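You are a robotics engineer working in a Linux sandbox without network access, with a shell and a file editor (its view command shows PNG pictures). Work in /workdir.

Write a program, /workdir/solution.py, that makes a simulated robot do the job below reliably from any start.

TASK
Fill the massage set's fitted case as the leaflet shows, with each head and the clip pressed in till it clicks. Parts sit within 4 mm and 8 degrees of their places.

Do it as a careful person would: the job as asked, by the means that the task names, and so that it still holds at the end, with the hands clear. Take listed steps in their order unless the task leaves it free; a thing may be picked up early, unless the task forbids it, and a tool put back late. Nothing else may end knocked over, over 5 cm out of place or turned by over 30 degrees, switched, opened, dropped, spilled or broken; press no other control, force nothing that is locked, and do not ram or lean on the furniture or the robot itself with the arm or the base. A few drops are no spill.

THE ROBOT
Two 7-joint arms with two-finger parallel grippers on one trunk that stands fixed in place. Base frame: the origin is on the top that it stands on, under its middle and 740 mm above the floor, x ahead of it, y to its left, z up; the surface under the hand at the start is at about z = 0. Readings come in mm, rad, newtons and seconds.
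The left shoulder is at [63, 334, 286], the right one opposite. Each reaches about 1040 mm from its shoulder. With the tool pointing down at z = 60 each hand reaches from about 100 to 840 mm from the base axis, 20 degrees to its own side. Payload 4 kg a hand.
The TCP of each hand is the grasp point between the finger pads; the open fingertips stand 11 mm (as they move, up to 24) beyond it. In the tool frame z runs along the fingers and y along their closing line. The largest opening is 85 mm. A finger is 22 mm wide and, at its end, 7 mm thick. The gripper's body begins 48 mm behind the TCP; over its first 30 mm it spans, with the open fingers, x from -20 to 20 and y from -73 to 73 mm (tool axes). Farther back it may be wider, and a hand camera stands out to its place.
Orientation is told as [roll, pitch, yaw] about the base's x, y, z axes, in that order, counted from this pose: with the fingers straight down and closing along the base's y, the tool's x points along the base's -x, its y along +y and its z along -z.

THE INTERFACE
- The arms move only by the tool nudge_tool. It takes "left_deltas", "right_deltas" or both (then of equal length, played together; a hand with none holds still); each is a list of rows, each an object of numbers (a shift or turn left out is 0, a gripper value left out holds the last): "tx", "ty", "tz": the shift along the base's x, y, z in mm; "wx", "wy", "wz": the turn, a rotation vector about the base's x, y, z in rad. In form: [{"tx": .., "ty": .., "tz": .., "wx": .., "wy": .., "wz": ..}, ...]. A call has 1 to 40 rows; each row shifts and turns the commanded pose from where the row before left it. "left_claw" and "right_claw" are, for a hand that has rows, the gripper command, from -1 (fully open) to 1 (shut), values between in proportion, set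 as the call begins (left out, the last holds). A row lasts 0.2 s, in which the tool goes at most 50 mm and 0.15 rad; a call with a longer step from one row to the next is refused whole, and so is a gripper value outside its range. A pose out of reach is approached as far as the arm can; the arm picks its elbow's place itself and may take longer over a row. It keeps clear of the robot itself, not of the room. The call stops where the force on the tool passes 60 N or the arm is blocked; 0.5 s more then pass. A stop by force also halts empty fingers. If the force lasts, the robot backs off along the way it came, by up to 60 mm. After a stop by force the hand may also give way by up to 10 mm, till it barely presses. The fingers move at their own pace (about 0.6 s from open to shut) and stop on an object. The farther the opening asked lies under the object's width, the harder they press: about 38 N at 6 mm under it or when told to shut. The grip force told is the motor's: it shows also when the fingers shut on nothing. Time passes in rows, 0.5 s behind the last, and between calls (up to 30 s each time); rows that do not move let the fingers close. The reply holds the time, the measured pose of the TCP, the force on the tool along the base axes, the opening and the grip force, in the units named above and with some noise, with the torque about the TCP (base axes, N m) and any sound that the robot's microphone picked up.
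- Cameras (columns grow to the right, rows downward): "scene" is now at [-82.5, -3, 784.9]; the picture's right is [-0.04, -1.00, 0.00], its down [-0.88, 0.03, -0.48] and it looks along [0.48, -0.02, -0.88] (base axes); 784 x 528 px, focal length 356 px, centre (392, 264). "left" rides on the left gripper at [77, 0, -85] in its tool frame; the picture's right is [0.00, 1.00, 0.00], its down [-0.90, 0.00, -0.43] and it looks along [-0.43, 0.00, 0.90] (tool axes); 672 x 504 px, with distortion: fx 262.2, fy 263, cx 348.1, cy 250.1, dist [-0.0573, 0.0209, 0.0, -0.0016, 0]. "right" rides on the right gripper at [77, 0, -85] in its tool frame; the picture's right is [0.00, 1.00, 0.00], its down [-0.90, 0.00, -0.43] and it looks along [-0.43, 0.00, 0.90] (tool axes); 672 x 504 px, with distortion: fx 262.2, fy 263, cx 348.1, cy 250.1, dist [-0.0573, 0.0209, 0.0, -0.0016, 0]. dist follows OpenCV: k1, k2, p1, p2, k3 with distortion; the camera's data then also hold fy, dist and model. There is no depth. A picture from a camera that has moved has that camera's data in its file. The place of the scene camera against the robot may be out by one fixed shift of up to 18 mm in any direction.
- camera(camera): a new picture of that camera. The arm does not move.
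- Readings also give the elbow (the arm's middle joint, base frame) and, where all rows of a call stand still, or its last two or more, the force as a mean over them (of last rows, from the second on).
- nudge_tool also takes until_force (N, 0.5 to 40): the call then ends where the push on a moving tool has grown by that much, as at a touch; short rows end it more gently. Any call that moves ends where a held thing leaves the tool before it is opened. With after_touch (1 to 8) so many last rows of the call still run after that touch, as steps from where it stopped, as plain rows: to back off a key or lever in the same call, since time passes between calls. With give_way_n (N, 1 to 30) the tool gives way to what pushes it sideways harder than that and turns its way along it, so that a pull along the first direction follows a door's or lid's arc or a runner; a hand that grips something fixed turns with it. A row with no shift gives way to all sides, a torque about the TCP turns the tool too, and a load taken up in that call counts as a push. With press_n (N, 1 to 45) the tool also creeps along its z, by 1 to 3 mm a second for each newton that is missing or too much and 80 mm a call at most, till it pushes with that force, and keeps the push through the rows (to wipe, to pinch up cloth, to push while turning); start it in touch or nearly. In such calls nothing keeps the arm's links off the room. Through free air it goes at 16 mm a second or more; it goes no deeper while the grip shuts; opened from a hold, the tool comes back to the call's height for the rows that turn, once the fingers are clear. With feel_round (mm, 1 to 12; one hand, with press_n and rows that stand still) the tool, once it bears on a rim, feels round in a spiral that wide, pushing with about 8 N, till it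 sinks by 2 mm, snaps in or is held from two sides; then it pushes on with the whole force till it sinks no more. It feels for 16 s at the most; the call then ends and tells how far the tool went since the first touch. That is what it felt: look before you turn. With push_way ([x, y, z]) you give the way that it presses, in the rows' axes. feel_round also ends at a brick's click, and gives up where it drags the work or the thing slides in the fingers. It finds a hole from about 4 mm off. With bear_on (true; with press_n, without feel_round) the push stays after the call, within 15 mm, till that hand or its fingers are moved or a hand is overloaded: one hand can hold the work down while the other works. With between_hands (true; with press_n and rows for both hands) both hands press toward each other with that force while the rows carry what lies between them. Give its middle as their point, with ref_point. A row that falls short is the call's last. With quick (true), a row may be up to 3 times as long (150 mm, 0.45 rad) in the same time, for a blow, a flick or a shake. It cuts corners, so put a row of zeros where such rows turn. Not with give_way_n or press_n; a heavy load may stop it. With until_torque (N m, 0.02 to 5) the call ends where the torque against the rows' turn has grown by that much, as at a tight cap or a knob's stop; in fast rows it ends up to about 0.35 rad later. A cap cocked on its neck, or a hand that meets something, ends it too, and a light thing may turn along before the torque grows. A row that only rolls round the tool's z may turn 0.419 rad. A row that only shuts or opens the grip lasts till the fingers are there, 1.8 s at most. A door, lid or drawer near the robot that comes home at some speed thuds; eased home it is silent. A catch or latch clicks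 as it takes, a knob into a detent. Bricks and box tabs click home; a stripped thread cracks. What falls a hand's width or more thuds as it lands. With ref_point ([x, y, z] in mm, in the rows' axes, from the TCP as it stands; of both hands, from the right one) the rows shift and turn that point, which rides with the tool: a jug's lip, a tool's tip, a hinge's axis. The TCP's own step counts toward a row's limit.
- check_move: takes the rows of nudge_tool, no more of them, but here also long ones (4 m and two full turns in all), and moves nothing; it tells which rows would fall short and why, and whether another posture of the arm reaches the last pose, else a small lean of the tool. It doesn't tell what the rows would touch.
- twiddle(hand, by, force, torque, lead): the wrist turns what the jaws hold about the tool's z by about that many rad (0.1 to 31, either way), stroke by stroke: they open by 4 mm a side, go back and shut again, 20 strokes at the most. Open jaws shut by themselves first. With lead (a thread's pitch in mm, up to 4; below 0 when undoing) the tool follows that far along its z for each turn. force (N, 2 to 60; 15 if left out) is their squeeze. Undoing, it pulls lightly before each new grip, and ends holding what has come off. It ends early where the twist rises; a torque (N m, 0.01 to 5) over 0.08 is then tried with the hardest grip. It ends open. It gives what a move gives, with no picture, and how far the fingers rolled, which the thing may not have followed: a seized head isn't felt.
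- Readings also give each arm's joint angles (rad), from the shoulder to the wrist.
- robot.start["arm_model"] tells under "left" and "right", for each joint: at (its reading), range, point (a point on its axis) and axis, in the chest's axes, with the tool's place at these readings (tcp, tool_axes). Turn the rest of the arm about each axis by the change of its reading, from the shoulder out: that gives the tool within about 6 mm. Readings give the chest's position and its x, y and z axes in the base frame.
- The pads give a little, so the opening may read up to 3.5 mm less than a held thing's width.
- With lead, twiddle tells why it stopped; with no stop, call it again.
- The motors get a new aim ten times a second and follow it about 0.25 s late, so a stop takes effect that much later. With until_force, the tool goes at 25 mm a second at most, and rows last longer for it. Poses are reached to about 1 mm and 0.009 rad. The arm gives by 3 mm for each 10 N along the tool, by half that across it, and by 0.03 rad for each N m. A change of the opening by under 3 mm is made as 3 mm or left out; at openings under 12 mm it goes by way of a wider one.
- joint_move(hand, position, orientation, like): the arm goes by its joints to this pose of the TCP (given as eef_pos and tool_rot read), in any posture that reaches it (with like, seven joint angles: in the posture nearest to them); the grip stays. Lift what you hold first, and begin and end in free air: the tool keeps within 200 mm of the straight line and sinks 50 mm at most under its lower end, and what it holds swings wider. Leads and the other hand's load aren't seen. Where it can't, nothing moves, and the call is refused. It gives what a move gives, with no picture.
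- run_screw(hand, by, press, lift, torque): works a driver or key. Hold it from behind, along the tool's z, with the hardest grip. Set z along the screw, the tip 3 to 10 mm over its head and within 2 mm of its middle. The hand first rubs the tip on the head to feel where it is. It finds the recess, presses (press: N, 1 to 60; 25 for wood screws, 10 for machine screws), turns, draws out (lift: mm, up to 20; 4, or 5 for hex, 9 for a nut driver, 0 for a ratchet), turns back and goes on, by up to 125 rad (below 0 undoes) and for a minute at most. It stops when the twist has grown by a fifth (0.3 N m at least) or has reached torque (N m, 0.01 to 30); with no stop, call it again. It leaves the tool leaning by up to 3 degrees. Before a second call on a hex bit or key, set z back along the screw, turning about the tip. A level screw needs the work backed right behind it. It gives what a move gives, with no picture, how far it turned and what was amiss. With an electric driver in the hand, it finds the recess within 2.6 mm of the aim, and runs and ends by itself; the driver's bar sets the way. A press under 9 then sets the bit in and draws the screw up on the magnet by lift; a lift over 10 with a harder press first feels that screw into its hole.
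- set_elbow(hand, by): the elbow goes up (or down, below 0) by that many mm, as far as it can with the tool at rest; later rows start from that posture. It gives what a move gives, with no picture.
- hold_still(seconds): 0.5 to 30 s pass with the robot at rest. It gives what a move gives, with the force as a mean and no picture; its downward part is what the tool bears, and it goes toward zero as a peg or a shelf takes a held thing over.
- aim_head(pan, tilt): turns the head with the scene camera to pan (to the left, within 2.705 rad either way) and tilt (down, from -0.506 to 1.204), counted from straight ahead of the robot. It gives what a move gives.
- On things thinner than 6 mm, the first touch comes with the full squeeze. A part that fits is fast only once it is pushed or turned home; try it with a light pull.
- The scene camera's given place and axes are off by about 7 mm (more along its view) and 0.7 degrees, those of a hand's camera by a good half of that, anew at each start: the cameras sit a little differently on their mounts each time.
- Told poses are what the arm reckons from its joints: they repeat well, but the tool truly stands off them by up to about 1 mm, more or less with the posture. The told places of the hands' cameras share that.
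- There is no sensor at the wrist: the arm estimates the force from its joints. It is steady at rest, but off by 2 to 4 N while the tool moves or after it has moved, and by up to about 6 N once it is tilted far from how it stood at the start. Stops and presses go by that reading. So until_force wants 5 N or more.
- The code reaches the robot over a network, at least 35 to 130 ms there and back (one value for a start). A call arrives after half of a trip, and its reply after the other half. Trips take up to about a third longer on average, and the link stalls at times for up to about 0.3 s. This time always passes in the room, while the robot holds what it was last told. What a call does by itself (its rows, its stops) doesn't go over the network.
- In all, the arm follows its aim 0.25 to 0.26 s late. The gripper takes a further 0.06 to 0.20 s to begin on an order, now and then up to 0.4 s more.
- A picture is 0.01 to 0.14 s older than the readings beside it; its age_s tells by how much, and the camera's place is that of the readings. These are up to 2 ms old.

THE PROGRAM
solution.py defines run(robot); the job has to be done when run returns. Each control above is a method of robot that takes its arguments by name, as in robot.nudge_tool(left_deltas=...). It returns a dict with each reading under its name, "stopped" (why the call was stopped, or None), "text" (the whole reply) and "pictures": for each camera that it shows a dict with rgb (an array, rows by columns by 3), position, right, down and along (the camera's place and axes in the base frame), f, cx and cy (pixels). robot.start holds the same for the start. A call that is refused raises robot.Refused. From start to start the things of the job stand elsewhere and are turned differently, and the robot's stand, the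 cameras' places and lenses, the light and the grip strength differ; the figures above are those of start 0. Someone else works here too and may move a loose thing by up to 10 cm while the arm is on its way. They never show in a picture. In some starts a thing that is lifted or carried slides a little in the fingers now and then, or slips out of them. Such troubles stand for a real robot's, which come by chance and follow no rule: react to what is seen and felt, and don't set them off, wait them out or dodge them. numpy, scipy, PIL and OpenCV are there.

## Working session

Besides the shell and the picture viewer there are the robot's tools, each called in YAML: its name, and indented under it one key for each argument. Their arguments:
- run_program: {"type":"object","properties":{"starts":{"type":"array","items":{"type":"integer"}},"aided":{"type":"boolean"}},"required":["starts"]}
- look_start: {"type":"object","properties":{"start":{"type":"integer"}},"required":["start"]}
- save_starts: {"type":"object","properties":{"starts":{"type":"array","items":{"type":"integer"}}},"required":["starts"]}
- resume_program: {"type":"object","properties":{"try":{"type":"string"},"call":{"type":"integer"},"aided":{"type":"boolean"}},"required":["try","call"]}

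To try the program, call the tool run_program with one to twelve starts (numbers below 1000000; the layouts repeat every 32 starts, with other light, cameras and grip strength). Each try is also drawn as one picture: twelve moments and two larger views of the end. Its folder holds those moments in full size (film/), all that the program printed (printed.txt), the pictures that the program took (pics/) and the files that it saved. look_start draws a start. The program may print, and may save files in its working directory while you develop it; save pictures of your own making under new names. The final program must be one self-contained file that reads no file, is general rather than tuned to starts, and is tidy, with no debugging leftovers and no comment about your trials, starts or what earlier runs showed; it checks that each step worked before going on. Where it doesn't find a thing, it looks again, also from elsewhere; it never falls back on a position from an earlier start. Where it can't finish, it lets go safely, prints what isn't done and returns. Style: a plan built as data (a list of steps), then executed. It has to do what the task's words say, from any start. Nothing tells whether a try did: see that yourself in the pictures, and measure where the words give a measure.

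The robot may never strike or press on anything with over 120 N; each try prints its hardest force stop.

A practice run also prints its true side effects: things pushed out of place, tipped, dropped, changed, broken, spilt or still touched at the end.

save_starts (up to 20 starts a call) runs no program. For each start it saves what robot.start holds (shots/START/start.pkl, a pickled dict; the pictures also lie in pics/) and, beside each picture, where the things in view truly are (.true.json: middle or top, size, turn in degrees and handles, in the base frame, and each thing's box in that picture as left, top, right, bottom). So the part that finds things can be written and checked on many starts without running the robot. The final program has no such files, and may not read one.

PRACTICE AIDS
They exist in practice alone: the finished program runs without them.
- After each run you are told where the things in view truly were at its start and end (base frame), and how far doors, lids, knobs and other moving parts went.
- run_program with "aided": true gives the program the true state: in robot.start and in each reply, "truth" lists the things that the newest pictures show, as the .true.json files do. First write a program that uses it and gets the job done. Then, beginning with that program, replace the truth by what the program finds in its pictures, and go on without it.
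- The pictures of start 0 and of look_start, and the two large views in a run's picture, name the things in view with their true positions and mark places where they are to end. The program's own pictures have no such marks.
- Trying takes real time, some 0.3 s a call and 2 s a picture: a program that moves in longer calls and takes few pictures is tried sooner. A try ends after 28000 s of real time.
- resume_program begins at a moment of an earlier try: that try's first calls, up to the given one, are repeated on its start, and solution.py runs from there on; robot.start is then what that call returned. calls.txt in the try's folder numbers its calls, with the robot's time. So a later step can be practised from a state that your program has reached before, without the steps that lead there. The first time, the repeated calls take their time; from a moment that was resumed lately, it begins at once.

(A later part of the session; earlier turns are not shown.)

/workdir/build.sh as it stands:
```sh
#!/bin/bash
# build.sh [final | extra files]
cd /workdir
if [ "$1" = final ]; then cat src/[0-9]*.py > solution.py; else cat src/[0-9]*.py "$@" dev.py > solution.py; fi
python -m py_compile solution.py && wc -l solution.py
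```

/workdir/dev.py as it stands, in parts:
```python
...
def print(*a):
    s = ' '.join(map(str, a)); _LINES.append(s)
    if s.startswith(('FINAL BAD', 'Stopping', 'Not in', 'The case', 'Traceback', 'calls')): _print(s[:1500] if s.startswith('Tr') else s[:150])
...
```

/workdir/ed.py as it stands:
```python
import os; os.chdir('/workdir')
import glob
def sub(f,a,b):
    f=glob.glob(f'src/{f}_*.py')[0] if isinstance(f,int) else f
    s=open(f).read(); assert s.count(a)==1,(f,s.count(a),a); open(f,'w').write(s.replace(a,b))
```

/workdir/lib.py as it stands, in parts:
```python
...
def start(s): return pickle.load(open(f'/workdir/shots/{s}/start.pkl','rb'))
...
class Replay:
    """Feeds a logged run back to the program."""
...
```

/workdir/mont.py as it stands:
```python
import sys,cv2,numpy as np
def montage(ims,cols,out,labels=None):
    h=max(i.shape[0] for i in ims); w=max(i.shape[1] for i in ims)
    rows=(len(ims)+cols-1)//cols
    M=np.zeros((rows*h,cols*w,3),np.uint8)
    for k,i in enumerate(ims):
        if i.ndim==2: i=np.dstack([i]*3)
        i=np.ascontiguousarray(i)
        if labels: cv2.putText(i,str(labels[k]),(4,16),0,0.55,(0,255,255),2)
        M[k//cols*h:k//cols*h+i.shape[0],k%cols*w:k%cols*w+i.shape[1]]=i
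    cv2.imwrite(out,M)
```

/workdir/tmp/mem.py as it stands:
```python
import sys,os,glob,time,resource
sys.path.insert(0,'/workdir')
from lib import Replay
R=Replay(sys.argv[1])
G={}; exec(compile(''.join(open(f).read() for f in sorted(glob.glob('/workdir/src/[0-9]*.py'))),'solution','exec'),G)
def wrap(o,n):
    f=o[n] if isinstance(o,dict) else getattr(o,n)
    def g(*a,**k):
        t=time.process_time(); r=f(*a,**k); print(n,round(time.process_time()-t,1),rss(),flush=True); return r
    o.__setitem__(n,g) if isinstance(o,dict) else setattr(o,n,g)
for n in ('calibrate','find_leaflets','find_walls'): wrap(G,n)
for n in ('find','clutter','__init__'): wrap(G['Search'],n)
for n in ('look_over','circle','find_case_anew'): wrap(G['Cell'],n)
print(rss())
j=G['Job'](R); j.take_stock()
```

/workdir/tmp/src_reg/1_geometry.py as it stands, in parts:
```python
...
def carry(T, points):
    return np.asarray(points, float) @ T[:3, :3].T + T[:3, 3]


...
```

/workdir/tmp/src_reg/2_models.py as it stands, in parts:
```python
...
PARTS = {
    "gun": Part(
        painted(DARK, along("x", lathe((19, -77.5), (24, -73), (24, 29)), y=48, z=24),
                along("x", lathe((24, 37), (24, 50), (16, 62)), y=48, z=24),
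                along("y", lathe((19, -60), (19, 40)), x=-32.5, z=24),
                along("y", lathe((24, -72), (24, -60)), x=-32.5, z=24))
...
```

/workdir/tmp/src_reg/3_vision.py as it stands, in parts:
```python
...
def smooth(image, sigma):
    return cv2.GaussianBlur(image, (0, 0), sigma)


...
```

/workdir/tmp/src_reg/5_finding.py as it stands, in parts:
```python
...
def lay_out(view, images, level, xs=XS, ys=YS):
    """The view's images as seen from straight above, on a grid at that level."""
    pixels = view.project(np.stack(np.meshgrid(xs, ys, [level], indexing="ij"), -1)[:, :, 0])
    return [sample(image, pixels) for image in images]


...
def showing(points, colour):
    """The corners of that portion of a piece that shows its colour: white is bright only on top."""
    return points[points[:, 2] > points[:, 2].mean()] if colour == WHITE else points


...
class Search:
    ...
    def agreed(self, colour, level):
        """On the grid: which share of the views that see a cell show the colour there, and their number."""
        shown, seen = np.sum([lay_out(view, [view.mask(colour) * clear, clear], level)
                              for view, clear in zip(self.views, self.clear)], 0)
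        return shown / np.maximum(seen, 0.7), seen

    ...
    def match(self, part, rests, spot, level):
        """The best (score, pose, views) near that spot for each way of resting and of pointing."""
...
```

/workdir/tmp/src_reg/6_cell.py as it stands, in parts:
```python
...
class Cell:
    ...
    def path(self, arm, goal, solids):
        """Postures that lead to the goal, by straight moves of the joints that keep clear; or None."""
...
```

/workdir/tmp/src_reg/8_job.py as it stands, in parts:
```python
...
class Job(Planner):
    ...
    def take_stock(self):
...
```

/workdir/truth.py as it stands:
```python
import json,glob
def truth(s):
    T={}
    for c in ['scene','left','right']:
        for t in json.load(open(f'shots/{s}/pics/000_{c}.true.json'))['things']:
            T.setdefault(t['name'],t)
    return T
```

```bash
cd /workdir && ls -la runs/ | grep 045; for s in 149 153 154; do echo == $s; ls -la runs/045_start$s 2>/dev/null | head; tail -3 runs/045_start$s/calls.txt 2>/dev/null; tail -5 runs/045_start$s/printed.txt 2>/dev/null; done; free -m; df -h /workdir | tail -1; cat /sys/fs/cgroup/memory.events /sys/fs/cgroup/memory.peak /sys/fs/cgroup/memory.max 2>/dev/null; dmesg 2>/dev/null | tail -5
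```

```text
drwxr-xr-x   4 agent agent 4096 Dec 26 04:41 045_start144
drwxr-xr-x   4 agent agent 4096 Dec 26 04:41 045_start145
drwxr-xr-x   4 agent agent 4096 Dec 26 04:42 045_start146
drwxr-xr-x   4 agent agent 4096 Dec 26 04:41 045_start147
drwxr-xr-x   4 agent agent 4096 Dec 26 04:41 045_start148
drwxr-xr-x   4 agent agent 4096 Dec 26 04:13 045_start149
drwxr-xr-x   4 agent agent 4096 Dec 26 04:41 045_start150
drwxr-xr-x   4 agent agent 4096 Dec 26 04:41 045_start151
drwxr-xr-x   4 agent agent 4096 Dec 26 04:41 045_start152
drwxr-xr-x   4 agent agent 4096 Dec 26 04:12 045_start153
drwxr-xr-x   4 agent agent 4096 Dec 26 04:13 045_start154
== 149
total 124
drwxr-xr-x   4 agent agent   4096 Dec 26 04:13 .
drwxr-xr-x 188 agent agent   4096 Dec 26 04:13 ..
drwxr-xr-x   2 agent agent   4096 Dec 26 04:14 .link
drwxr-xr-x   2 agent agent   4096 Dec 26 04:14 pics
-rw-r--r--   1 agent agent      0 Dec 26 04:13 printed.txt
-rw-r--r--   1 agent agent 110311 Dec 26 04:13 solution.py
== 153
total 124
drwxr-xr-x   4 agent agent   4096 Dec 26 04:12 .
drwxr-xr-x 188 agent agent   4096 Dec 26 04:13 ..
drwxr-xr-x   2 agent agent   4096 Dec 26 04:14 .link
drwxr-xr-x   2 agent agent   4096 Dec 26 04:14 pics
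-rw-r--r--   1 agent agent      0 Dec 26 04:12 printed.txt
-rw-r--r--   1 agent agent 110311 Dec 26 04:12 solution.py
== 154
total 124
drwxr-xr-x   4 agent agent   4096 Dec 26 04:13 .
drwxr-xr-x 188 agent agent   4096 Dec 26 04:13 ..
drwxr-xr-x   2 agent agent   4096 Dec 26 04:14 .link
drwxr-xr-x   2 agent agent   4096 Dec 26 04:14 pics
-rw-r--r--   1 agent agent      0 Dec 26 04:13 printed.txt
-rw-r--r--   1 agent agent 110311 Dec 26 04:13 solution.py
               total        used        free      shared  buff/cache   available
Mem:            3984         390        3345          13         504        3594
Swap:              0           0           0
/dev/vda        252G   14G   68G  17% /
```

```bash
cd /workdir && sed -n 1,45p lib.py | cut -c1-220; for s in 149 153 154; do ls runs/045_start$s/pics | tail -2; done
```

```text
import glob,pickle,time,sys
exec(compile(''.join(open(f).read() for f in sorted(glob.glob(__import__('os').environ.get('SRC','/workdir/src')+'/[0-9]*.py'))),'solution','exec'))
from mont import montage
from truth import truth
np.set_printoptions(precision=2,suppress=True,linewidth=200)
OFF=dict(ball=180,flat=180,bullet=180,cushion=180,dome=180,fork=270,wedge=270,clip=270,gun=0,battery=0,charger=0,bottle=0)
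def tname(T,n): 
    r=[t for k,t in T.items() if n in k.split()]; return r[0] if r else None
def start(s): return pickle.load(open(f'/workdir/shots/{s}/start.pkl','rb'))
def show(v): return np.clip(v.rgb[...,::-1]**.7*160,0,255).astype(np.uint8).copy()
def overlay(part,T,v,z=4,size=400,others=()):
    e=part_edges(part,T,v,2.5,others); c=v.project(carry(T,part.middle)); z=min(z,size/2.3/part.size/v.scale(carry(T,part.middle)))
    M=np.array([[z,0,size/2-c[0]*z],[0,z,size/2-c[1]*z]]); im=cv2.warpAffine(show(v),M,(size,size),flags=cv2.INTER_CUBIC)
    for q,m in zip(v.project(e.points),e.matched()): cv2.circle(im,tuple(np.round(M@[*q,1]).astype(int)),1,(255,255,255) if m else (255,0,255),-1)
    return im
def start_views(s):
    st=start(s); arms=[Arm(h,st) for h in('left','right')]; B=STAND+[b for a in arms for b in a.boxes()]
    return [View(st['pictures'][c],c,np.eye(4),B) for c in('scene','left','right')]
def yawof(T): return np.degrees(np.arctan2(T[1,0],T[0,0]))
import cv2 as _cv
class Replay:
    """Feeds a logged run back to the program."""
    class Refused(Exception): pass
    def __init__(s,folder):
        s.f=glob.glob(f'/workdir/runs/{folder}*')[0]; s.log=pickle.load(open(s.f+'/log.pkl','rb')); s.i=0; fs=sorted((f for f in glob.glob(s.f+'/pics/*.png') if '/000_' not in f),key=lambda f:int(f.split('/')[-1].split('
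    def get(s,i):
        n,name,kw,r=s.log[i]; r=dict(r)
        if 'refused' in r: raise s.Refused(r['refused'])
        if 'pictures' in r: r['pictures']={c:dict(p,rgb=_cv.imread(s.files[n] if n else f'{s.f}/pics/000_{c}.png')[...,::-1]) for c,p in r['pictures'].items()}
        return r
    def __getattr__(s,name):
        def f(**kw):
            s.i+=1; s.n=s.i
            if s.i>=len(s.log) or s.log[s.i][1]!=name: raise SystemExit(f'replay differs at {s.i}: {name}')
            return s.get(s.i)
        return f
def logged_views(folder,upto=10**9):
    """A Cell and all views of a run (uncalibrated), with the last truth seen for each thing."""
    R=Replay(folder); c=Cell(R); V=[]; T={}
    for i,(n,name,kw,r) in enumerate(R.log):
        if n>upto: break
        if 'refused' in r: continue
        r=R.get(i)
        if 'left_eef_pos' in r:
            for a in c.arms.values(): a.read(r)
049_scene.json
049_scene.png
049_scene.json
049_scene.png
046_scene.json
046_scene.png
```

```bash
cd /workdir && cp -r src tmp/src_ctx11 && cat > tmp/e1.py <<'EOF'
from ed import sub
sub(3,'''        rgb = np.asarray(picture["rgb"], np.float32)
        some = rgb[::4, ::4].reshape(-1, 3) + 1
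        some = some[some.mean(1) > 0.6 * np.percentile(some.mean(1), 80)]
        cast = np.median(some / some.mean(1, keepdims=True), 0) * np.median(some.mean(1))
        self.rgb = (rgb / cast).astype(np.float32)  # the table comes out near (1, 1, 1)
        self.grey = smooth(self.rgb.mean(2), 0.6)
''','''        self.raw = np.asarray(picture["rgb"])
        some = np.float32(self.raw[::4, ::4]).reshape(-1, 3) + 1
        some = some[some.mean(1) > 0.6 * np.percentile(some.mean(1), 80)]
        self.cast = np.median(some / some.mean(1, keepdims=True), 0) * np.median(some.mean(1))
        self.grey = smooth(self.rgb.mean(2), 0.6)

    @property
    def rgb(self):
        """The picture, scaled so that the table comes out near (1, 1, 1)."""
        return np.float32(self.raw / self.cast)
''')
sub(3,'''    @lru_cache(56)
    def mask''','''    def mask''')
sub(5,'''    def agreed(self, colour, level):
        """On the grid: which share of the views that see a cell show the colour there, and their number."""
        shown, seen = np.sum([lay_out(view, [view.mask(colour) * clear, clear], level)
                              for view, clear in zip(self.views, self.clear)], 0)
''','''    def agreed(self, masks, level):
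        """On the grid: which share of the views that see a cell have it in their mask, and their number."""
        shown, seen = sum(np.array(lay_out(view, [mask * clear, clear], level))
                          for view, mask, clear in zip(self.views, masks, self.clear))
''')
sub(5,'''        share = self.agreed(colour, showing(carry(usual, solid), colour)[:, 2].mean())[0]
''','''        masks = [[view.mask(colour) for view in self.views] for colour in part.colours]
        share = self.agreed(masks[0], showing(carry(usual, solid), colour)[:, 2].mean())[0]
''')
sub(5,'self.match(part, rests, spot, level)]','self.match(part, masks, rests, spot, level)]')
sub(5,'def match(self, part, rests, spot, level):','def match(self, part, masks, rests, spot, level):')
sub(5,'''        for view, clear in zip(self.views, self.clear):
            seen, *masks = lay_out(view, [clear, *map(view.mask, part.colours)], spot[2],
                                   spot[0] + ticks, spot[1] + ticks)
''','''        for view, *images in zip(self.views, self.clear, *masks):
            seen, *shown = lay_out(view, images, spot[2], spot[0] + ticks, spot[1] + ticks)
''')
sub(5,'[(mask - 0.5) * seen for mask in masks], seen))','[(mask - 0.5) * seen for mask in shown], seen))')
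sub(5,'''                for worth, view, masks, seen in patches:
                    for mask, stencil in zip(masks, stencils''','''                for worth, view, shown, seen in patches:
                    for mask, stencil in zip(shown, stencils''')
sub(5,'''        boxes = []
        for level, top in ((12, 32), (40, 62), (65, 90)):
            share, seen = self.agreed(None, level)''','''        boxes, masks = [], [view.mask(None) for view in self.views]
        for level, top in ((12, 32), (40, 62), (65, 90)):
            share, seen = self.agreed(masks, level)''')
EOF
PYTHONPATH=. python tmp/e1.py && python - <<'EOF'
import sys; sys.path.insert(0,'/workdir')
from lib import *
print({n:(p.colours,p.pieces[0][1]) for n,p in PARTS.items()})
st=start(0); print(st['pictures']['left']['rgb'].dtype)
EOF
timeout 500 python tmp/mem.py 045_start146
cat > tmp/same.py <<'EOF'
import sys; sys.path.insert(0,'/workdir')
from lib import *
R=Replay(sys.argv[1]); j=Job(R); j.take_stock()
import hashlib
print(R.i,hashlib.md5(np.round(np.array([j.poses[n] for n in sorted(j.poses)]),3).tobytes()).hexdigest(),len(j.poses),len(j.clutter),round(time.process_time()))
EOF
(SRC=/workdir/tmp/src_ctx11 timeout 300 python tmp/same.py 045_start145 &); timeout 300 python tmp/same.py 045_start145; sleep 5
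```

```text
{'gun': (['dark', 94], 'dark'), 'clip': ([178], 178), 'ball': (['dark'], 'dark'), 'flat': ([218], 218), 'bullet': ([23], 23), 'fork': ([103], 103), 'cushion': ([2], 2), 'wedge': ([46], 46), 'dome': ([270], 270), 'battery': (['dark'], 'dark'), 'charger': (['white'], 'white'), 'bottle': ([25, 'dark'], 25)}
uint8
import {'VmHWM': 79, 'VmRSS': 79, 'RssAnon': 36}
log {'VmHWM': 96, 'VmRSS': 96, 'RssAnon': 51}
take_bearings  0 {'VmHWM': 211, 'VmRSS': 134, 'RssAnon': 84} 4
take_bearings  18 {'VmHWM': 231, 'VmRSS': 154, 'RssAnon': 103} 14
look_over  35 {'VmHWM': 231, 'VmRSS': 158, 'RssAnon': 107} 17
take_bearings  36 {'VmHWM': 253, 'VmRSS': 177, 'RssAnon': 126} 31
take_stock  36 {'VmHWM': 288, 'VmRSS': 264, 'RssAnon': 211} 68
carry_out ('gun',) 74 {'VmHWM': 288, 'VmRSS': 264, 'RssAnon': 211} 70
carry_out ('clip',) 111 {'VmHWM': 288, 'VmRSS': 264, 'RssAnon': 211} 72
carry_out ('ball',) 147 {'VmHWM': 288, 'VmRSS': 264, 'RssAnon': 211} 75
carry_out ('flat',) 187 {'VmHWM': 288, 'VmRSS': 264, 'RssAnon': 211} 80
bullet: the left arm did not get through: None
bullet: the left arm did not get through: None
carry_out ('bullet',) 191 {'VmHWM': 288, 'VmRSS': 264, 'RssAnon': 211} 83
36 7306804cc581a98d5c1aaa78a2e831c7 12 21 61
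36 7306804cc581a98d5c1aaa78a2e831c7 12 21 63replay differs at 191: joint_move
```

```bash
cd /workdir && cat > tmp/e2.py <<'EOF'
from ed import sub
sub(3,'self.raw = np.asarray(picture["rgb"])','self.raw = np.array(picture["rgb"])')
sub(5,'[[view.mask(colour) for view in self.views] for colour in part.colours]','[[view.mask(c) for view in self.views] for c in part.colours]')
EOF
PYTHONPATH=. python tmp/e2.py && ./build.sh final && python tmp/unused.py; grep -n "open(\|truth\|pickle\|time\.\|import " solution.py; grep -n "#" solution.py | grep -iv "^[0-9]*:# ---\|^[0-9]*:    # ---" | cut -c1-150 | awk -F'#' '{print $2}' | head -70; md5sum solution.py; cp solution.py tmp/solution_final_v2.py; cat tmp/verify.py
```

```text
2069 solution.py
unused def __post_init__
default never overridden sheet_edges others
default never overridden part_edges others
default never overridden part_edges darks
default never overridden fit_part slack
default never overridden fit_part frame
118
8:import copy
9:import heapq
10:from contextlib import contextmanager, suppress
11:from dataclasses import dataclass, field, replace
12:from functools import lru_cache, partial
13:from itertools import product
15:import cv2
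16:import numpy as np
17:from scipy.linalg import block_diag
18:from scipy.spatial.transform import Rotation
 The leaflet's steps; the heads of one step, and the last two parts, may come in any order.
 the heights of the case's rim, its foam and its pockets' floors
 A piece's colour is a hue in degrees, DARK or WHITE. A METAL piece shows only by its outline,
 and a PLAIN one is not looked for.
 how far the fingertips reach past that point
 round there, so that the fingers may come from any side
 for a grip that is only second best
 the pads don't meet the part squarely, so it may turn between them
 convex solids with their colours, the most telling one first
 in the case's frame
 how many turns about z look the same; 0 if it is round
 from above when it is upright
 when it lies on its side
 how it can lie, the usual way first
 where a fingertip feels whether it is right down
 after a fall
 it hardly shows in its pocket
 1 mm back, as only its rear end is tapered
 The light foam's outline and its dark pockets, in the case's frame.
 A leaflet's face leans back from its foot, which lies along y; its stand is behind it.
 it may be shaded, but it is always warmer than the foam
 where the table is as bright, it still stands out from its own shaded sides
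 not the shadow around a dark thing
 how many points of the outline are in sight
 how many of them lie on an edge
 How many pixels away an edge is looked for, round by round.
 by a camera whose pose is not known well
 a round part's turn about its own axis doesn't show
 the tool pointing straight down
 the gaps between open fingers, and below which shut ones hold nothing
 held anyhow, only to be laid down
 the tool's poses at which it did not go in
 the postures from which it has set out
 the commanded pose
 the spacing of a grid over the table
 it is darker than white, else of no known shade
 the newest view of each camera
 strokes that went wrong
 the parts that no hand could get at in the usual way
 till the table has been looked over
 here the wrist has room to swing round
 the cost of laying a part down on its way
 how far a held part may have to fall where the fingertips come down first
 after so many the part is laid down and taken anew
 how a hand may lean about its fingers' closing line
 how far a fingertip goes to push a part out of a corner
 at the start and at the end
 it may brush against a neighbour
 How far a thing may be off, in mm along and in degrees about the axes.
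 a held part, in the tool's axes
 the case, as one camera sees it
 a part that may lean on something
 N
 the most that the arm gives way upward (mm for each N), and the share of it outward
 the heights over its seat up to which a part is right down, level, past the rim
 how much lower a part may hang that the fingers have caught again by a thinner end
 the height from which on a hand is out of the way
 the parts that have been in a hand
 where each missing part was last
 a part's name for each time that it was not right down
 for a hand that is down among things, the free pose from which it went in
 it stood there while the part was elsewhere
 hardly anything but a drop gets a part onto the case
 the longer nothing better turns up, the less it takes
 its pocket holds it
 too little of its outline could show; the grip will tell
 it would lean in its hole
c5ed696f75c4ec520544cb9d6c344386  solution.py
# verify.py < pasted "truly, at the end" lines
import sys,re; sys.path.insert(0,'/workdir')
from lib import *
KEY=dict(gun='display massage gun',battery='battery pack',charger='charger',bottle='oil bottle',clip='holding clip')
for line in sys.stdin:
    if 'fitted case' not in line: continue
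    tag=line.split()[0]; T={m[0].strip():(np.array(eval(m[1])),float(m[2])) for m in re.findall(r'([a-z ]+?) middle (\[[^\]]*\]), turned (-?[0-9.]+)',line)}
    c,cy=T['fitted case']; C=shift(*c[:2])@turn('z',cy); out=[]; worst=[0,0]
    for n,p in PARTS.items():
        t,y=T[KEY.get(n,n+' head')]; place=shift(y=1)@p.place if n=='gun' else p.place
        e=np.linalg.norm(carry(C@place,p.middle)-t); per={0:0,1:360,2:180}[p.turns]
        a=per and abs((y-cy+per/2)%per-per/2); out.append(f'{n} {e:.1f}/{a:.0f}'); worst=np.maximum(worst,[e,a])
    print(tag,'worst',worst.round(1),' '.join(out))
```

```bash
cd /workdir && (nohup timeout 4000 bash -c 'while true; do echo $(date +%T) $(free -m | awk "/Mem/{print \$7}"); sleep 5; done' > tmp/memlog.txt 2>&1 &)
```

```text
(no output)
```

run_program:
  starts: [160,161,162,163,164,165,166,167,168,169,170,171]
  aided: false

```text
start 160: the program ran to its end; ended at 1018 s after 519 calls; force stops 0; side effects: none; picture: runs/046_start160/film.png
truly, at the start (base frame, mm): fitted case middle [253.0, -145.0, 15.0], turned 0.0 degrees; display massage gun middle [359.0, 132.0, 24.0], turned 154.0 degrees; battery pack middle [428.0, 350.0, 18.0], turned 61.0 degrees; charger middle [513.0, -627.0, 32.0], turned 15.0 degrees; oil bottle middle [435.0, -418.0, 38.0], turned 86.0 degrees; ball head middle [275.0, -430.0, 16.0], turned -76.0 degrees; flat head middle [175.0, -500.0, 15.0], turned 58.0 degrees; bullet head middle [280.0, -329.0, 12.0], turned 60.0 degrees; fork head middle [499.0, -255.0, 10.0], turned 146.0 degrees; cushion head middle [611.0, -424.0, 18.0], turned 84.0 degrees; wedge head middle [463.0, -348.0, 11.0], turned 76.0 degrees; dome head middle [358.0, -320.0, 14.0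], turned 77.0 degrees; holding clip middle [207.0, 159.0, 10.0], turned 92.0 degrees; leaflet middle [629.0, -140.0, 133.0], turned -93.0 degrees; bulb cage middle [365.0, -675.0, 38.0], turned -90.0 degrees; bulb cage middle [365.0, -765.0, 38.0], turned -90.0 degrees
truly, at the end (base frame, mm): fitted case middle [253.0, -145.0, 15.0], turned 0.0 degrees; display massage gun middle [173.0, -176.0, 36.0], turned 0.0 degrees; battery pack middle [296.0, -195.0, 30.0], turned 0.0 degrees; charger middle [378.0, -222.0, 44.0], turned 0.0 degrees; oil bottle middle [379.0, -148.0, 50.0], turned 165.0 degrees; ball head middle [100.0, -65.0, 45.0], turned 47.0 degrees; flat head middle [151.0, -64.0, 38.0], turned -133.0 degrees; bullet head middle [202.0, -64.0, 46.0], turned -90.0 degrees; fork head middle [252.0, -63.0, 45.0], turned 1.0 degrees; cushion head middle [303.0, -63.0, 41.0], turned -179.0 degrees; wedge head middle [355.0, -62.0, 45.0], turned 0.0 degrees; dome head middle [405.0, -62.0, 38.0], turned 100.0 degrees; holding clip middle [142.0, -191.0, 39.0], turned 0.0 degrees; leaflet middle [629.0, -140.0, 133.0], turned -93.0 degrees
battery: the battery is not where it was
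battery: the battery can't be taken from where it seems to lie
battery: the battery has been pushed out of its corner
The case is filled.

start 161: the program ran to its end; ended at 861 s after 468 calls; force stops 0; side effects: none; picture: runs/046_start161/film.png
truly, at the start (base frame, mm): fitted case middle [370.0, 70.0, 15.0], turned -90.0 degrees; display massage gun middle [566.0, 426.0, 24.0], turned 125.0 degrees; battery pack middle [346.0, 408.0, 18.0], turned 177.0 degrees; charger middle [195.0, -405.0, 32.0], turned -170.0 degrees; oil bottle middle [587.0, -310.0, 38.0], turned -146.0 degrees; ball head middle [427.0, -271.0, 16.0], turned -74.0 degrees; flat head middle [286.0, -221.0, 15.0], turned -42.0 degrees; bullet head middle [463.0, -180.0, 12.0], turned -36.0 degrees; fork head middle [323.0, -397.0, 10.0], turned -124.0 degrees; cushion head middle [500.0, -351.0, 18.0], turned -54.0 degrees; wedge head middle [98.0, -146.0, 11.0], turned 48.0 degrees; dome head middle [156.0, -4.0, 14.0], turned -116.0 degrees; holding clip middle [115.0, 160.0, 10.0], turned -109.0 degrees; bulb cage middle [465.0, -620.0, 38.0], turned -90.0 degrees; bulb cage middle [365.0, -475.0, 38.0], turned -90.0 degrees; bulb cage middle [365.0, -565.0, 38.0], turned -90.0 degrees
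truly, at the end (base frame, mm): fitted case middle [370.0, 70.0, 15.0], turned -90.0 degrees; display massage gun middle [341.0, 150.0, 36.0], turned -90.0 degrees; battery pack middle [321.0, 29.0, 30.0], turned 90.0 degrees; charger middle [291.0, -56.0, 44.0], turned -90.0 degrees; oil bottle middle [365.0, -54.0, 50.0], turned -99.0 degrees; ball head middle [452.0, 223.0, 45.0], turned -91.0 degrees; flat head middle [452.0, 172.0, 38.0], turned -99.0 degrees; bullet head middle [452.0, 121.0, 46.0], turned -179.0 degrees; fork head middle [452.0, 70.0, 45.0], turned 90.0 degrees; cushion head middle [452.0, 19.0, 41.0], turned -180.0 degrees; wedge head middle [452.0, -32.0, 45.0], turned 90.0 degrees; dome head middle [452.0, -83.0, 38.0], turned -179.0 degrees; holding clip middle [325.0, 182.0, 39.0], turned 90.0 degrees; leaflet middle [649.0, 18.0, 133.0], turned -90.0 degrees
charger: there is no free way for the left arm
The case is filled.

start 162: the program ran to its end; ended at 960 s after 490 calls; force stops 0; side effects: none; picture: runs/046_start162/film.png
truly, at the start (base frame, mm): fitted case middle [346.0, 140.0, 15.0], turned -90.0 degrees; display massage gun middle [236.0, 477.0, 24.0], turned 166.0 degrees; battery pack middle [394.0, 444.0, 18.0], turned 85.0 degrees; charger middle [348.0, -231.0, 32.0], turned 161.0 degrees; oil bottle middle [170.0, -349.0, 38.0], turned -13.0 degrees; ball head middle [403.0, -348.0, 16.0], turned -118.0 degrees; flat head middle [123.0, -76.0, 15.0], turned -53.0 degrees; bullet head middle [548.0, -201.0, 12.0], turned -7.0 degrees; fork head middle [453.0, -199.0, 10.0], turned -147.0 degrees; cushion head middle [52.0, -125.0, 18.0], turned 98.0 degrees; wedge head middle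 [186.0, -203.0, 11.0], turned 122.0 degrees; dome head middle [156.0, 8.0, 14.0], turned -110.0 degrees; holding clip middle [32.0, 187.0, 10.0], turned 161.0 degrees; leaflet middle [581.0, 78.0, 133.0], turned -92.0 degrees; bulb cage middle [315.0, -425.0, 38.0], turned -90.0 degrees
truly, at the end (base frame, mm): fitted case middle [346.0, 140.0, 15.0], turned -90.0 degrees; display massage gun middle [320.0, 218.0, 36.0], turned -89.0 degrees; battery pack middle [297.0, 100.0, 30.0], turned 90.0 degrees; charger middle [269.0, 16.0, 44.0], turned 90.0 degrees; oil bottle middle [342.0, 16.0, 50.0], turned 2.0 degrees; ball head middle [428.0, 293.0, 45.0], turned 137.0 degrees; flat head middle [428.0, 243.0, 38.0], turned 133.0 degrees; bullet head middle [428.0, 191.0, 46.0], turned -133.0 degrees; fork head middle [428.0, 140.0, 45.0], turned 90.0 degrees; cushion head middle [428.0, 89.0, 41.0], turned -180.0 degrees; wedge head middle [428.0, 38.0, 45.0], turned 90.0 degrees; dome head middle [429.0, -12.0, 38.0], turned -180.0 degrees; holding clip middle [301.0, 252.0, 39.0], turned 90.0 degrees; leaflet middle [581.0, 78.0, 133.0], turned -92.0 degrees
wedge: the wedge is not where it was
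The case is filled.

start 163: the program ran to its end; ended at 877 s after 462 calls; force stops 0; side effects: none; picture: runs/046_start163/film.png
truly, at the start (base frame, mm): fitted case middle [382.0, 188.0, 15.0], turned -95.0 degrees; display massage gun middle [239.0, 510.0, 24.0], turned 30.0 degrees; battery pack middle [487.0, 612.0, 18.0], turned -55.0 degrees; charger middle [103.0, -249.0, 32.0], turned 73.0 degrees; oil bottle middle [308.0, -198.0, 38.0], turned -51.0 degrees; ball head middle [299.0, -77.0, 16.0], turned 140.0 degrees; flat head middle [212.0, 173.0, 15.0], turned 83.0 degrees; bullet head middle [205.0, -239.0, 12.0], turned 20.0 degrees; fork head middle [475.0, -158.0, 10.0], turned -114.0 degrees; cushion head middle [577.0, -177.0, 18.0], turned -7.0 degrees; wedge head middle [612.0, -255.0, 11.0], turned 151.0 degrees; dome head middle [324.0, -269.0, 14.0], turned -160.0 degrees; holding clip middle [425.0, 435.0, 10.0], turned -6.0 degrees; leaflet middle [640.0, 173.0, 133.0], turned -92.0 degrees; bulb cage middle [365.0, -375.0, 38.0], turned -90.0 degrees; pink shade middle [265.0, -375.0, 9.0], turned -90.0 degrees
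truly, at the end (base frame, mm): fitted case middle [382.0, 188.0, 15.0], turned -95.0 degrees; display massage gun middle [361.0, 270.0, 36.0], turned -94.0 degrees; battery pack middle [330.0, 150.0, 30.0], turned -95.0 degrees; charger middle [293.0, 71.0, 44.0], turned -95.0 degrees; oil bottle middle [366.0, 63.0, 50.0], turned -50.0 degrees; ball head middle [476.0, 334.0, 45.0], turned -93.0 degrees; flat head middle [472.0, 283.0, 38.0], turned -56.0 degrees; bullet head middle [468.0, 232.0, 46.0], turned 177.0 degrees; fork head middle [463.0, 181.0, 45.0], turned 85.0 degrees; cushion head middle [459.0, 130.0, 41.0], turned 175.0 degrees; wedge head middle [455.0, 80.0, 45.0], turned 85.0 degrees; dome head middle [451.0, 29.0, 38.0], turned 176.0 degrees; holding clip middle [346.0, 303.0, 39.0], turned 85.0 degrees; bulb cage middle [365.0, -375.0, 38.0], turned -90.0 degrees; leaflet middle [640.0, 173.0, 133.0], turned -92.0 degrees; bulb cage middle [365.0, -465.0, 38.0], turned -90.0 degrees
The case is filled.

start 164: the program ran to its end; ended at 855 s after 454 calls; force stops 0; side effects: none; picture: runs/046_start164/film.png
truly, at the start (base frame, mm): fitted case middle [389.0, 209.0, 15.0], turned -90.0 degrees; display massage gun middle [153.0, 612.0, 24.0], turned 133.0 degrees; battery pack middle [470.0, 505.0, 18.0], turned 19.0 degrees; charger middle [427.0, -120.0, 32.0], turned 3.0 degrees; oil bottle middle [672.0, -167.0, 38.0], turned -164.0 degrees; ball head middle [276.0, -139.0, 16.0], turned 101.0 degrees; flat head middle [585.0, -81.0, 15.0], turned -155.0 degrees; bullet head middle [352.0, -66.0, 12.0], turned -2.0 degrees; fork head middle [207.0, 48.0, 10.0], turned -30.0 degrees; cushion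 head middle [519.0, -248.0, 18.0], turned 152.0 degrees; wedge head middle [133.0, -44.0, 11.0], turned -135.0 degrees; dome head middle [267.0, -57.0, 14.0], turned 103.0 degrees; holding clip middle [164.0, 264.0, 10.0], turned -76.0 degrees; leaflet middle [633.0, 222.0, 133.0], turned -88.0 degrees; bulb cage middle [365.0, -375.0, 38.0], turned -90.0 degrees; pink shade middle [265.0, -375.0, 9.0], turned -90.0 degrees
truly, at the end (base frame, mm): fitted case middle [389.0, 209.0, 15.0], turned -90.0 degrees; display massage gun middle [361.0, 290.0, 36.0], turned -90.0 degrees; battery pack middle [339.0, 168.0, 30.0], turned -90.0 degrees; charger middle [312.0, 85.0, 44.0], turned 91.0 degrees; oil bottle middle [383.0, 84.0, 50.0], turned -144.0 degrees; ball head middle [471.0, 362.0, 45.0], turned 137.0 degrees; flat head middle [471.0, 311.0, 38.0], turned 127.0 degrees; bullet head middle [471.0, 260.0, 46.0], turned 180.0 degrees; fork head middle [471.0, 209.0, 45.0], turned 90.0 degrees; cushion head middle [471.0, 158.0, 41.0], turned -180.0 degrees; wedge head middle [471.0, 107.0, 45.0], turned 90.0 degrees; dome head middle [471.0, 56.0, 38.0], turned -179.0 degrees; holding clip middle [344.0, 321.0, 39.0], turned 90.0 degrees; leaflet middle [633.0, 222.0, 133.0], turned -88.0 degrees
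The case is filled.

start 165: the program ran to its end; ended at 904 s after 481 calls; force stops 0; side effects: none; picture: runs/046_start165/film.png
truly, at the start (base frame, mm): fitted case middle [384.0, 136.0, 15.0], turned -90.0 degrees; display massage gun middle [76.0, 175.0, 24.0], turned -101.0 degrees; battery pack middle [343.0, 596.0, 18.0], turned -143.0 degrees; charger middle [327.0, -100.0, 32.0], turned 126.0 degrees; oil bottle middle [595.0, -309.0, 38.0], turned -68.0 degrees; ball head middle [539.0, -175.0, 16.0], turned -158.0 degrees; flat head middle [454.0, -233.0, 15.0], turned 43.0 degrees; bullet head middle [98.0, -51.0, 12.0], turned -111.0 degrees; fork head middle [343.0, -196.0, 10.0], turned 53.0 degrees; cushion head middle [472.0, -320.0, 18.0], turned -105.0 degrees; wedge head middle [336.0, -307.0, 11.0], turned -92.0 degrees; dome head middle [208.0, -171.0, 14.0], turned -107.0 degrees; holding clip middle [475.0, 455.0, 10.0], turned 111.0 degrees; leaflet middle [631.0, 94.0, 133.0], turned -86.0 degrees; bulb cage middle [365.0, -425.0, 38.0], turned -90.0 degrees; pink shade middle [265.0, -425.0, 9.0], turned -90.0 degrees
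truly, at the end (base frame, mm): fitted case middle [384.0, 135.0, 15.0], turned -90.0 degrees; display massage gun middle [356.0, 214.0, 36.0], turned -88.0 degrees; battery pack middle [336.0, 94.0, 30.0], turned 91.0 degrees; charger middle [308.0, 11.0, 44.0], turned 90.0 degrees; oil bottle middle [379.0, 11.0, 50.0], turned -46.0 degrees; ball head middle [466.0, 289.0, 45.0], turned -142.0 degrees; flat head middle [466.0, 238.0, 38.0], turned -162.0 degrees; bullet head middle [466.0, 187.0, 46.0], turned 171.0 degrees; fork head middle [466.0, 136.0, 45.0], turned 90.0 degrees; cushion head middle [467.0, 85.0, 41.0], turned -180.0 degrees; wedge head middle [467.0, 34.0, 45.0], turned 90.0 degrees; dome head middle [467.0, -17.0, 38.0], turned 169.0 degrees; holding clip middle [339.0, 247.0, 39.0], turned 90.0 degrees; leaflet middle [631.0, 94.0, 133.0], turned -86.0 degrees; bulb cage middle [365.0, -425.0, 38.0], turned -90.0 degrees
gun: the gun is not where it was
The case is filled.

start 166: the program ran to its end; ended at 878 s after 461 calls; force stops 0; side effects: none; picture: runs/046_start166/film.png
truly, at the start (base frame, mm): fitted case middle [350.0, 237.0, 15.0], turned -87.0 degrees; display massage gun middle [189.0, 611.0, 24.0], turned 127.0 degrees; battery pack middle [517.0, 533.0, 18.0], turned -92.0 degrees; charger middle [475.0, -146.0, 32.0], turned -139.0 degrees; oil bottle middle [316.0, -244.0, 38.0], turned -123.0 degrees; ball head middle [139.0, -102.0, 16.0], turned -175.0 degrees; flat head middle [369.0, -117.0, 15.0], turned 162.0 degrees; bullet head middle [260.0, -129.0, 12.0], turned 140.0 degrees; fork head middle [436.0, -27.0, 10.0], turned 144.0 degrees; cushion head middle [547.0, -223.0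, 18.0], turned 111.0 degrees; wedge head middle [300.0, -32.0, 11.0], turned 41.0 degrees; dome head middle [241.0, -219.0, 14.0], turned -24.0 degrees; holding clip middle [100.0, 223.0, 10.0], turned -89.0 degrees; leaflet middle [586.0, 220.0, 133.0], turned -90.0 degrees; bulb cage middle [315.0, -325.0, 38.0], turned -90.0 degrees; bulb cage middle [315.0, -415.0, 38.0], turned -90.0 degrees
truly, at the end (base frame, mm): fitted case middle [350.0, 237.0, 15.0], turned -87.0 degrees; display massage gun middle [318.0, 315.0, 36.0], turned -87.0 degrees; battery pack middle [303.0, 194.0, 30.0], turned -87.0 degrees; charger middle [277.0, 107.0, 44.0], turned -87.0 degrees; oil bottle middle [350.0, 112.0, 50.0], turned -62.0 degrees; ball head middle [425.0, 393.0, 45.0], turned -85.0 degrees; flat head middle [427.0, 343.0, 38.0], turned -135.0 degrees; bullet head middle [430.0, 292.0, 46.0], turned -179.0 degrees; fork head middle [432.0, 240.0, 45.0], turned 93.0 degrees; cushion head middle [434.0, 189.0, 41.0], turned -178.0 degrees; wedge head middle [436.0, 139.0, 45.0], turned 93.0 degrees; dome head middle [439.0, 88.0, 38.0], turned -177.0 degrees; holding clip middle [300.0, 347.0, 39.0], turned 93.0 degrees; leaflet middle [586.0, 220.0, 133.0], turned -90.0 degrees; bulb cage middle [415.0, -470.0, 38.0], turned -90.0 degrees; bulb cage middle [315.0, -415.0, 38.0], turned -90.0 degrees
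The case is filled.

start 167: the program ran to its end; ended at 961 s after 487 calls; force stops 0; side effects: none; picture: runs/046_start167/film.png
truly, at the start (base frame, mm): fitted case middle [370.0, -130.0, 15.0], turned -90.0 degrees; display massage gun middle [276.0, 187.0, 24.0], turned 86.0 degrees; battery pack middle [190.0, -90.0, 18.0], turned -4.0 degrees; oil bottle middle [444.0, -375.0, 38.0], turned -3.0 degrees; ball head middle [165.0, -242.0, 16.0], turned -152.0 degrees; flat head middle [448.0, -562.0, 15.0], turned -58.0 degrees; bullet head middle [225.0, -373.0, 12.0], turned 118.0 degrees; fork head middle [347.0, -523.0, 10.0], turned 151.0 degrees; cushion head middle [378.0, -414.0, 18.0], turned -45.0 degrees; wedge head middle [257.0, -552.0, 11.0], turned -1.0 degrees; holding clip middle [484.0, 184.0, 10.0], turned -127.0 degrees; bulb cage middle [365.0, -675.0, 38.0], turned -90.0 degrees; leaflet middle [631.0, -146.0, 133.0], turned -87.0 degrees; bulb cage middle [365.0, -765.0, 38.0], turned -90.0 degrees; pink shade middle [265.0, -675.0, 9.0], turned -90.0 degrees; bulb cage middle [465.0, -820.0, 38.0], turned -90.0 degrees
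truly, at the end (base frame, mm): fitted case middle [370.0, -130.0, 15.0], turned -90.0 degrees; display massage gun middle [341.0, -51.0, 36.0], turned -91.0 degrees; battery pack middle [320.0, -171.0, 30.0], turned 90.0 degrees; charger middle [293.0, -255.0, 44.0], turned -89.0 degrees; oil bottle middle [365.0, -255.0, 50.0], turned 30.0 degrees; ball head middle [452.0, 23.0, 45.0], turned -179.0 degrees; flat head middle [452.0, -28.0, 38.0], turned 92.0 degrees; bullet head middle [452.0, -80.0, 46.0], turned 180.0 degrees; fork head middle [452.0, -130.0, 45.0], turned 90.0 degrees; cushion head middle [452.0, -181.0, 41.0], turned -180.0 degrees; wedge head middle [451.0, -233.0, 45.0], turned 90.0 degrees; dome head middle [452.0, -283.0, 38.0], turned 168.0 degrees; holding clip middle [325.0, -18.0, 39.0], turned 90.0 degrees; bulb cage middle [365.0, -675.0, 38.0], turned -90.0 degrees; pink shade middle [265.0, -675.0, 9.0], turned -90.0 degrees; leaflet middle [631.0, -146.0, 133.0], turned -87.0 degrees
The case is filled.

start 168: the program ran to its end; ended at 961 s after 509 calls; force stops 0; side effects: none; picture: runs/046_start168/film.png
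truly, at the start (base frame, mm): fitted case middle [324.0, 207.0, 15.0], turned -91.0 degrees; display massage gun middle [72.0, 481.0, 24.0], turned 177.0 degrees; battery pack middle [426.0, 593.0, 18.0], turned 26.0 degrees; charger middle [115.0, -4.0, 32.0], turned 108.0 degrees; oil bottle middle [234.0, -140.0, 38.0], turned 117.0 degrees; ball head middle [69.0, -227.0, 16.0], turned 84.0 degrees; flat head middle [351.0, -149.0, 15.0], turned 15.0 degrees; bullet head middle [423.0, -150.0, 12.0], turned 63.0 degrees; fork head middle [596.0, 36.0, 10.0], turned -62.0 degrees; cushion head middle [514.0, -150.0, 18.0], turned -135.0 degrees; wedge head middle [356.0, -236.0, 11.0], turned -93.0 degrees; dome head middle [503.0, 26.0, 14.0], turned -77.0 degrees; holding clip middle [73.0, 205.0, 10.0], turned 27.0 degrees; leaflet middle [574.0, 304.0, 133.0], turned -85.0 degrees; bulb cage middle [315.0, -325.0, 38.0], turned -90.0 degrees; bulb cage middle [315.0, -415.0, 38.0], turned -90.0 degrees
truly, at the end (base frame, mm): fitted case middle [324.0, 207.0, 15.0], turned -91.0 degrees; display massage gun middle [297.0, 288.0, 36.0], turned -91.0 degrees; battery pack middle [274.0, 167.0, 30.0], turned 89.0 degrees; charger middle [245.0, 84.0, 44.0], turned 89.0 degrees; oil bottle middle [316.0, 81.0, 50.0], turned -175.0 degrees; ball head middle [409.0, 358.0, 45.0], turned -93.0 degrees; flat head middle [408.0, 307.0, 38.0], turned -134.0 degrees; bullet head middle [407.0, 255.0, 46.0], turned 178.0 degrees; fork head middle [406.0, 205.0, 45.0], turned 89.0 degrees; cushion head middle [405.0, 154.0, 41.0], turned 179.0 degrees; wedge head middle [404.0, 103.0, 45.0], turned 89.0 degrees; dome head middle [403.0, 52.0, 38.0], turned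 -179.0 degrees; holding clip middle [281.0, 319.0, 39.0], turned 89.0 degrees; leaflet middle [574.0, 304.0, 133.0], turned -85.0 degrees; bulb cage middle [315.0, -325.0, 38.0], turned -90.0 degrees; bulb cage middle [315.0, -415.0, 38.0], turned -90.0 degrees
The case is filled.

start 169: the program ran to its end; ended at 833 s after 455 calls; force stops 0; side effects: none; picture: runs/046_start169/film.png
truly, at the start (base frame, mm): fitted case middle [397.0, 163.0, 15.0], turned -94.0 degrees; display massage gun middle [311.0, 569.0, 24.0], turned -87.0 degrees; battery pack middle [466.0, 479.0, 18.0], turned 160.0 degrees; charger middle [454.0, -155.0, 32.0], turned 175.0 degrees; oil bottle middle [299.0, -325.0, 38.0], turned -173.0 degrees; ball head middle [203.0, -110.0, 16.0], turned 97.0 degrees; flat head middle [406.0, -307.0, 15.0], turned -33.0 degrees; bullet head middle [398.0, -235.0, 12.0], turned 43.0 degrees; fork head middle [193.0, 103.0, 10.0], turned -70.0 degrees; cushion head middle [666.0, -178.0, 18.0], turned 17.0 degrees; wedge head middle [61.0, -240.0, 11.0], turned -71.0 degrees; dome head middle [357.0, -128.0, 14.0], turned 112.0 degrees; holding clip middle [312.0, 420.0, 10.0], turned -176.0 degrees; leaflet middle [649.0, 144.0, 133.0], turned -90.0 degrees; bulb cage middle [365.0, -425.0, 38.0], turned -90.0 degrees; pink shade middle [265.0, -425.0, 9.0], turned -90.0 degrees
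truly, at the end (base frame, mm): fitted case middle [397.0, 163.0, 15.0], turned -94.0 degrees; display massage gun middle [375.0, 246.0, 36.0], turned -94.0 degrees; battery pack middle [345.0, 125.0, 30.0], turned 86.0 degrees; charger middle [311.0, 44.0, 44.0], turned -94.0 degrees; oil bottle middle [383.0, 38.0, 50.0], turned -117.0 degrees; ball head middle [488.0, 311.0, 45.0], turned -98.0 degrees; flat head middle [485.0, 259.0, 38.0], turned 135.0 degrees; bullet head middle [482.0, 208.0, 46.0], turned 176.0 degrees; fork head middle [479.0, 158.0, 45.0], turned 87.0 degrees; cushion head middle [475.0, 107.0, 41.0], turned -93.0 degrees; wedge head middle [472.0, 56.0, 45.0], turned 87.0 degrees; dome head middle [469.0, 5.0, 38.0], turned 178.0 degrees; holding clip middle [359.0, 278.0, 39.0], turned 86.0 degrees; bulb cage middle [365.0, -425.0, 38.0], turned -90.0 degrees; bulb cage middle [365.0, -515.0, 38.0], turned -90.0 degrees; bulb cage middle [465.0, -570.0, 38.0], turned -90.0 degrees
The case is filled.

start 170: the program ran to its end; ended at 912 s after 464 calls; force stops 0; side effects: none; picture: runs/046_start170/film.png
truly, at the start (base frame, mm): fitted case middle [320.0, 55.0, 15.0], turned -177.0 degrees; display massage gun middle [152.0, 544.0, 24.0], turned 177.0 degrees; battery pack middle [441.0, 309.0, 18.0], turned -12.0 degrees; charger middle [540.0, -410.0, 32.0], turned 14.0 degrees; oil bottle middle [445.0, -209.0, 38.0], turned 75.0 degrees; ball head middle [307.0, -254.0, 16.0], turned -120.0 degrees; flat head middle [462.0, -111.0, 15.0], turned 156.0 degrees; bullet head middle [445.0, -360.0, 12.0], turned -132.0 degrees; fork head middle [271.0, -138.0, 10.0], turned 9.0 degrees; cushion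 head middle [609.0, -221.0, 18.0], turned 34.0 degrees; wedge head middle [161.0, -265.0, 11.0], turned -63.0 degrees; dome head middle [514.0, -312.0, 14.0], turned 77.0 degrees; holding clip middle [206.0, 294.0, 10.0], turned -158.0 degrees; leaflet middle [642.0, 133.0, 133.0], turned -90.0 degrees; bulb cage middle [365.0, -425.0, 38.0], turned -90.0 degrees; bulb cage middle [365.0, -515.0, 38.0], turned -90.0 degrees
truly, at the end (base frame, mm): fitted case middle [319.0, 56.0, 15.0], turned -176.0 degrees; display massage gun middle [396.0, 86.0, 36.0], turned -176.0 degrees; battery pack middle [276.0, 102.0, 30.0], turned 4.0 degrees; charger middle [189.0, 127.0, 44.0], turned -176.0 degrees; oil bottle middle [193.0, 54.0, 50.0], turned 108.0 degrees; ball head middle [477.0, -16.0, 45.0], turned -130.0 degrees; flat head middle [426.0, -20.0, 38.0], turned -130.0 degrees; bullet head middle [376.0, -23.0, 46.0], turned -85.0 degrees; fork head middle [324.0, -26.0, 45.0], turned -177.0 degrees; cushion head middle [274.0, -29.0, 41.0], turned 94.0 degrees; wedge head middle [223.0, -32.0, 45.0], turned -176.0 degrees; dome head middle [172.0, -35.0, 38.0], turned 95.0 degrees; holding clip middle [428.0, 108.0, 39.0], turned 4.0 degrees; leaflet middle [642.0, 133.0, 133.0], turned -90.0 degrees
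The case is filled.

start 171: the program ran to its end; ended at 890 s after 480 calls; force stops 0; side effects: none; picture: runs/046_start171/film.png
truly, at the start (base frame, mm): fitted case middle [353.0, 105.0, 15.0], turned -91.0 degrees; display massage gun middle [280.0, 468.0, 24.0], turned 40.0 degrees; battery pack middle [432.0, 467.0, 18.0], turned 175.0 degrees; charger middle [370.0, -351.0, 32.0], turned -70.0 degrees; oil bottle middle [270.0, -255.0, 38.0], turned 34.0 degrees; ball head middle [89.0, -230.0, 16.0], turned 0.0 degrees; flat head middle [303.0, -149.0, 15.0], turned -65.0 degrees; bullet head middle [571.0, -133.0, 12.0], turned 96.0 degrees; fork head middle [449.0, -147.0, 10.0], turned -74.0 degrees; cushion head middle [440.0, -232.0, 18.0], turned -91.0 degrees; wedge head middle [189.0, -251.0, 11.0], turned 1.0 degrees; dome head middle [158.0, -60.0, 14.0], turned 59.0 degrees; holding clip middle [448.0, 352.0, 10.0], turned -16.0 degrees; leaflet middle [628.0, 218.0, 133.0], turned -90.0 degrees; bulb cage middle [365.0, -425.0, 38.0], turned -90.0 degrees; pink shade middle [265.0, -425.0, 9.0], turned -90.0 degrees
truly, at the end (base frame, mm): fitted case middle [353.0, 106.0, 15.0], turned -91.0 degrees; display massage gun middle [325.0, 186.0, 36.0], turned -91.0 degrees; battery pack middle [304.0, 65.0, 30.0], turned 89.0 degrees; charger middle [272.0, -16.0, 44.0], turned -92.0 degrees; oil bottle middle [344.0, -20.0, 50.0], turned 62.0 degrees; ball head middle [438.0, 257.0, 45.0], turned -90.0 degrees; flat head middle [437.0, 206.0, 38.0], turned -110.0 degrees; bullet head middle [436.0, 155.0, 46.0], turned 180.0 degrees; fork head middle [435.0, 104.0, 45.0], turned 89.0 degrees; cushion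 head middle [433.0, 53.0, 41.0], turned 178.0 degrees; wedge head middle [432.0, 2.0, 45.0], turned 88.0 degrees; dome head middle [431.0, -49.0, 38.0], turned 180.0 degrees; holding clip middle [310.0, 219.0, 39.0], turned 89.0 degrees; leaflet middle [628.0, 218.0, 133.0], turned -90.0 degrees; bulb cage middle [365.0, -425.0, 38.0], turned -90.0 degrees
gun: the gun is not where it was
The case is filled.
```

```bash
cd /workdir && pkill -f "while true"; sort -k2 -n tmp/memlog.txt | head -2; for d in runs/046_start*; do echo "== ${d##*_}: $(cut -c1-110 $d/printed.txt | tr '\n' '|')"; done
```

```text
04:54:40 852
04:54:10 854
== start160: battery: the battery is not where it was|battery: the battery can't be taken from where it seems to lie|battery: the battery has been pushed out of its corner|The case is filled.|
== start161: charger: there is no free way for the left arm|The case is filled.|
== start162: wedge: the wedge is not where it was|The case is filled.|
== start163: The case is filled.|
== start164: The case is filled.|
== start165: gun: the gun is not where it was|The case is filled.|
== start166: The case is filled.|
== start167: The case is filled.|
== start168: The case is filled.|
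== start169: The case is filled.|
== start170: The case is filled.|
== start171: gun: the gun is not where it was|The case is filled.|
```

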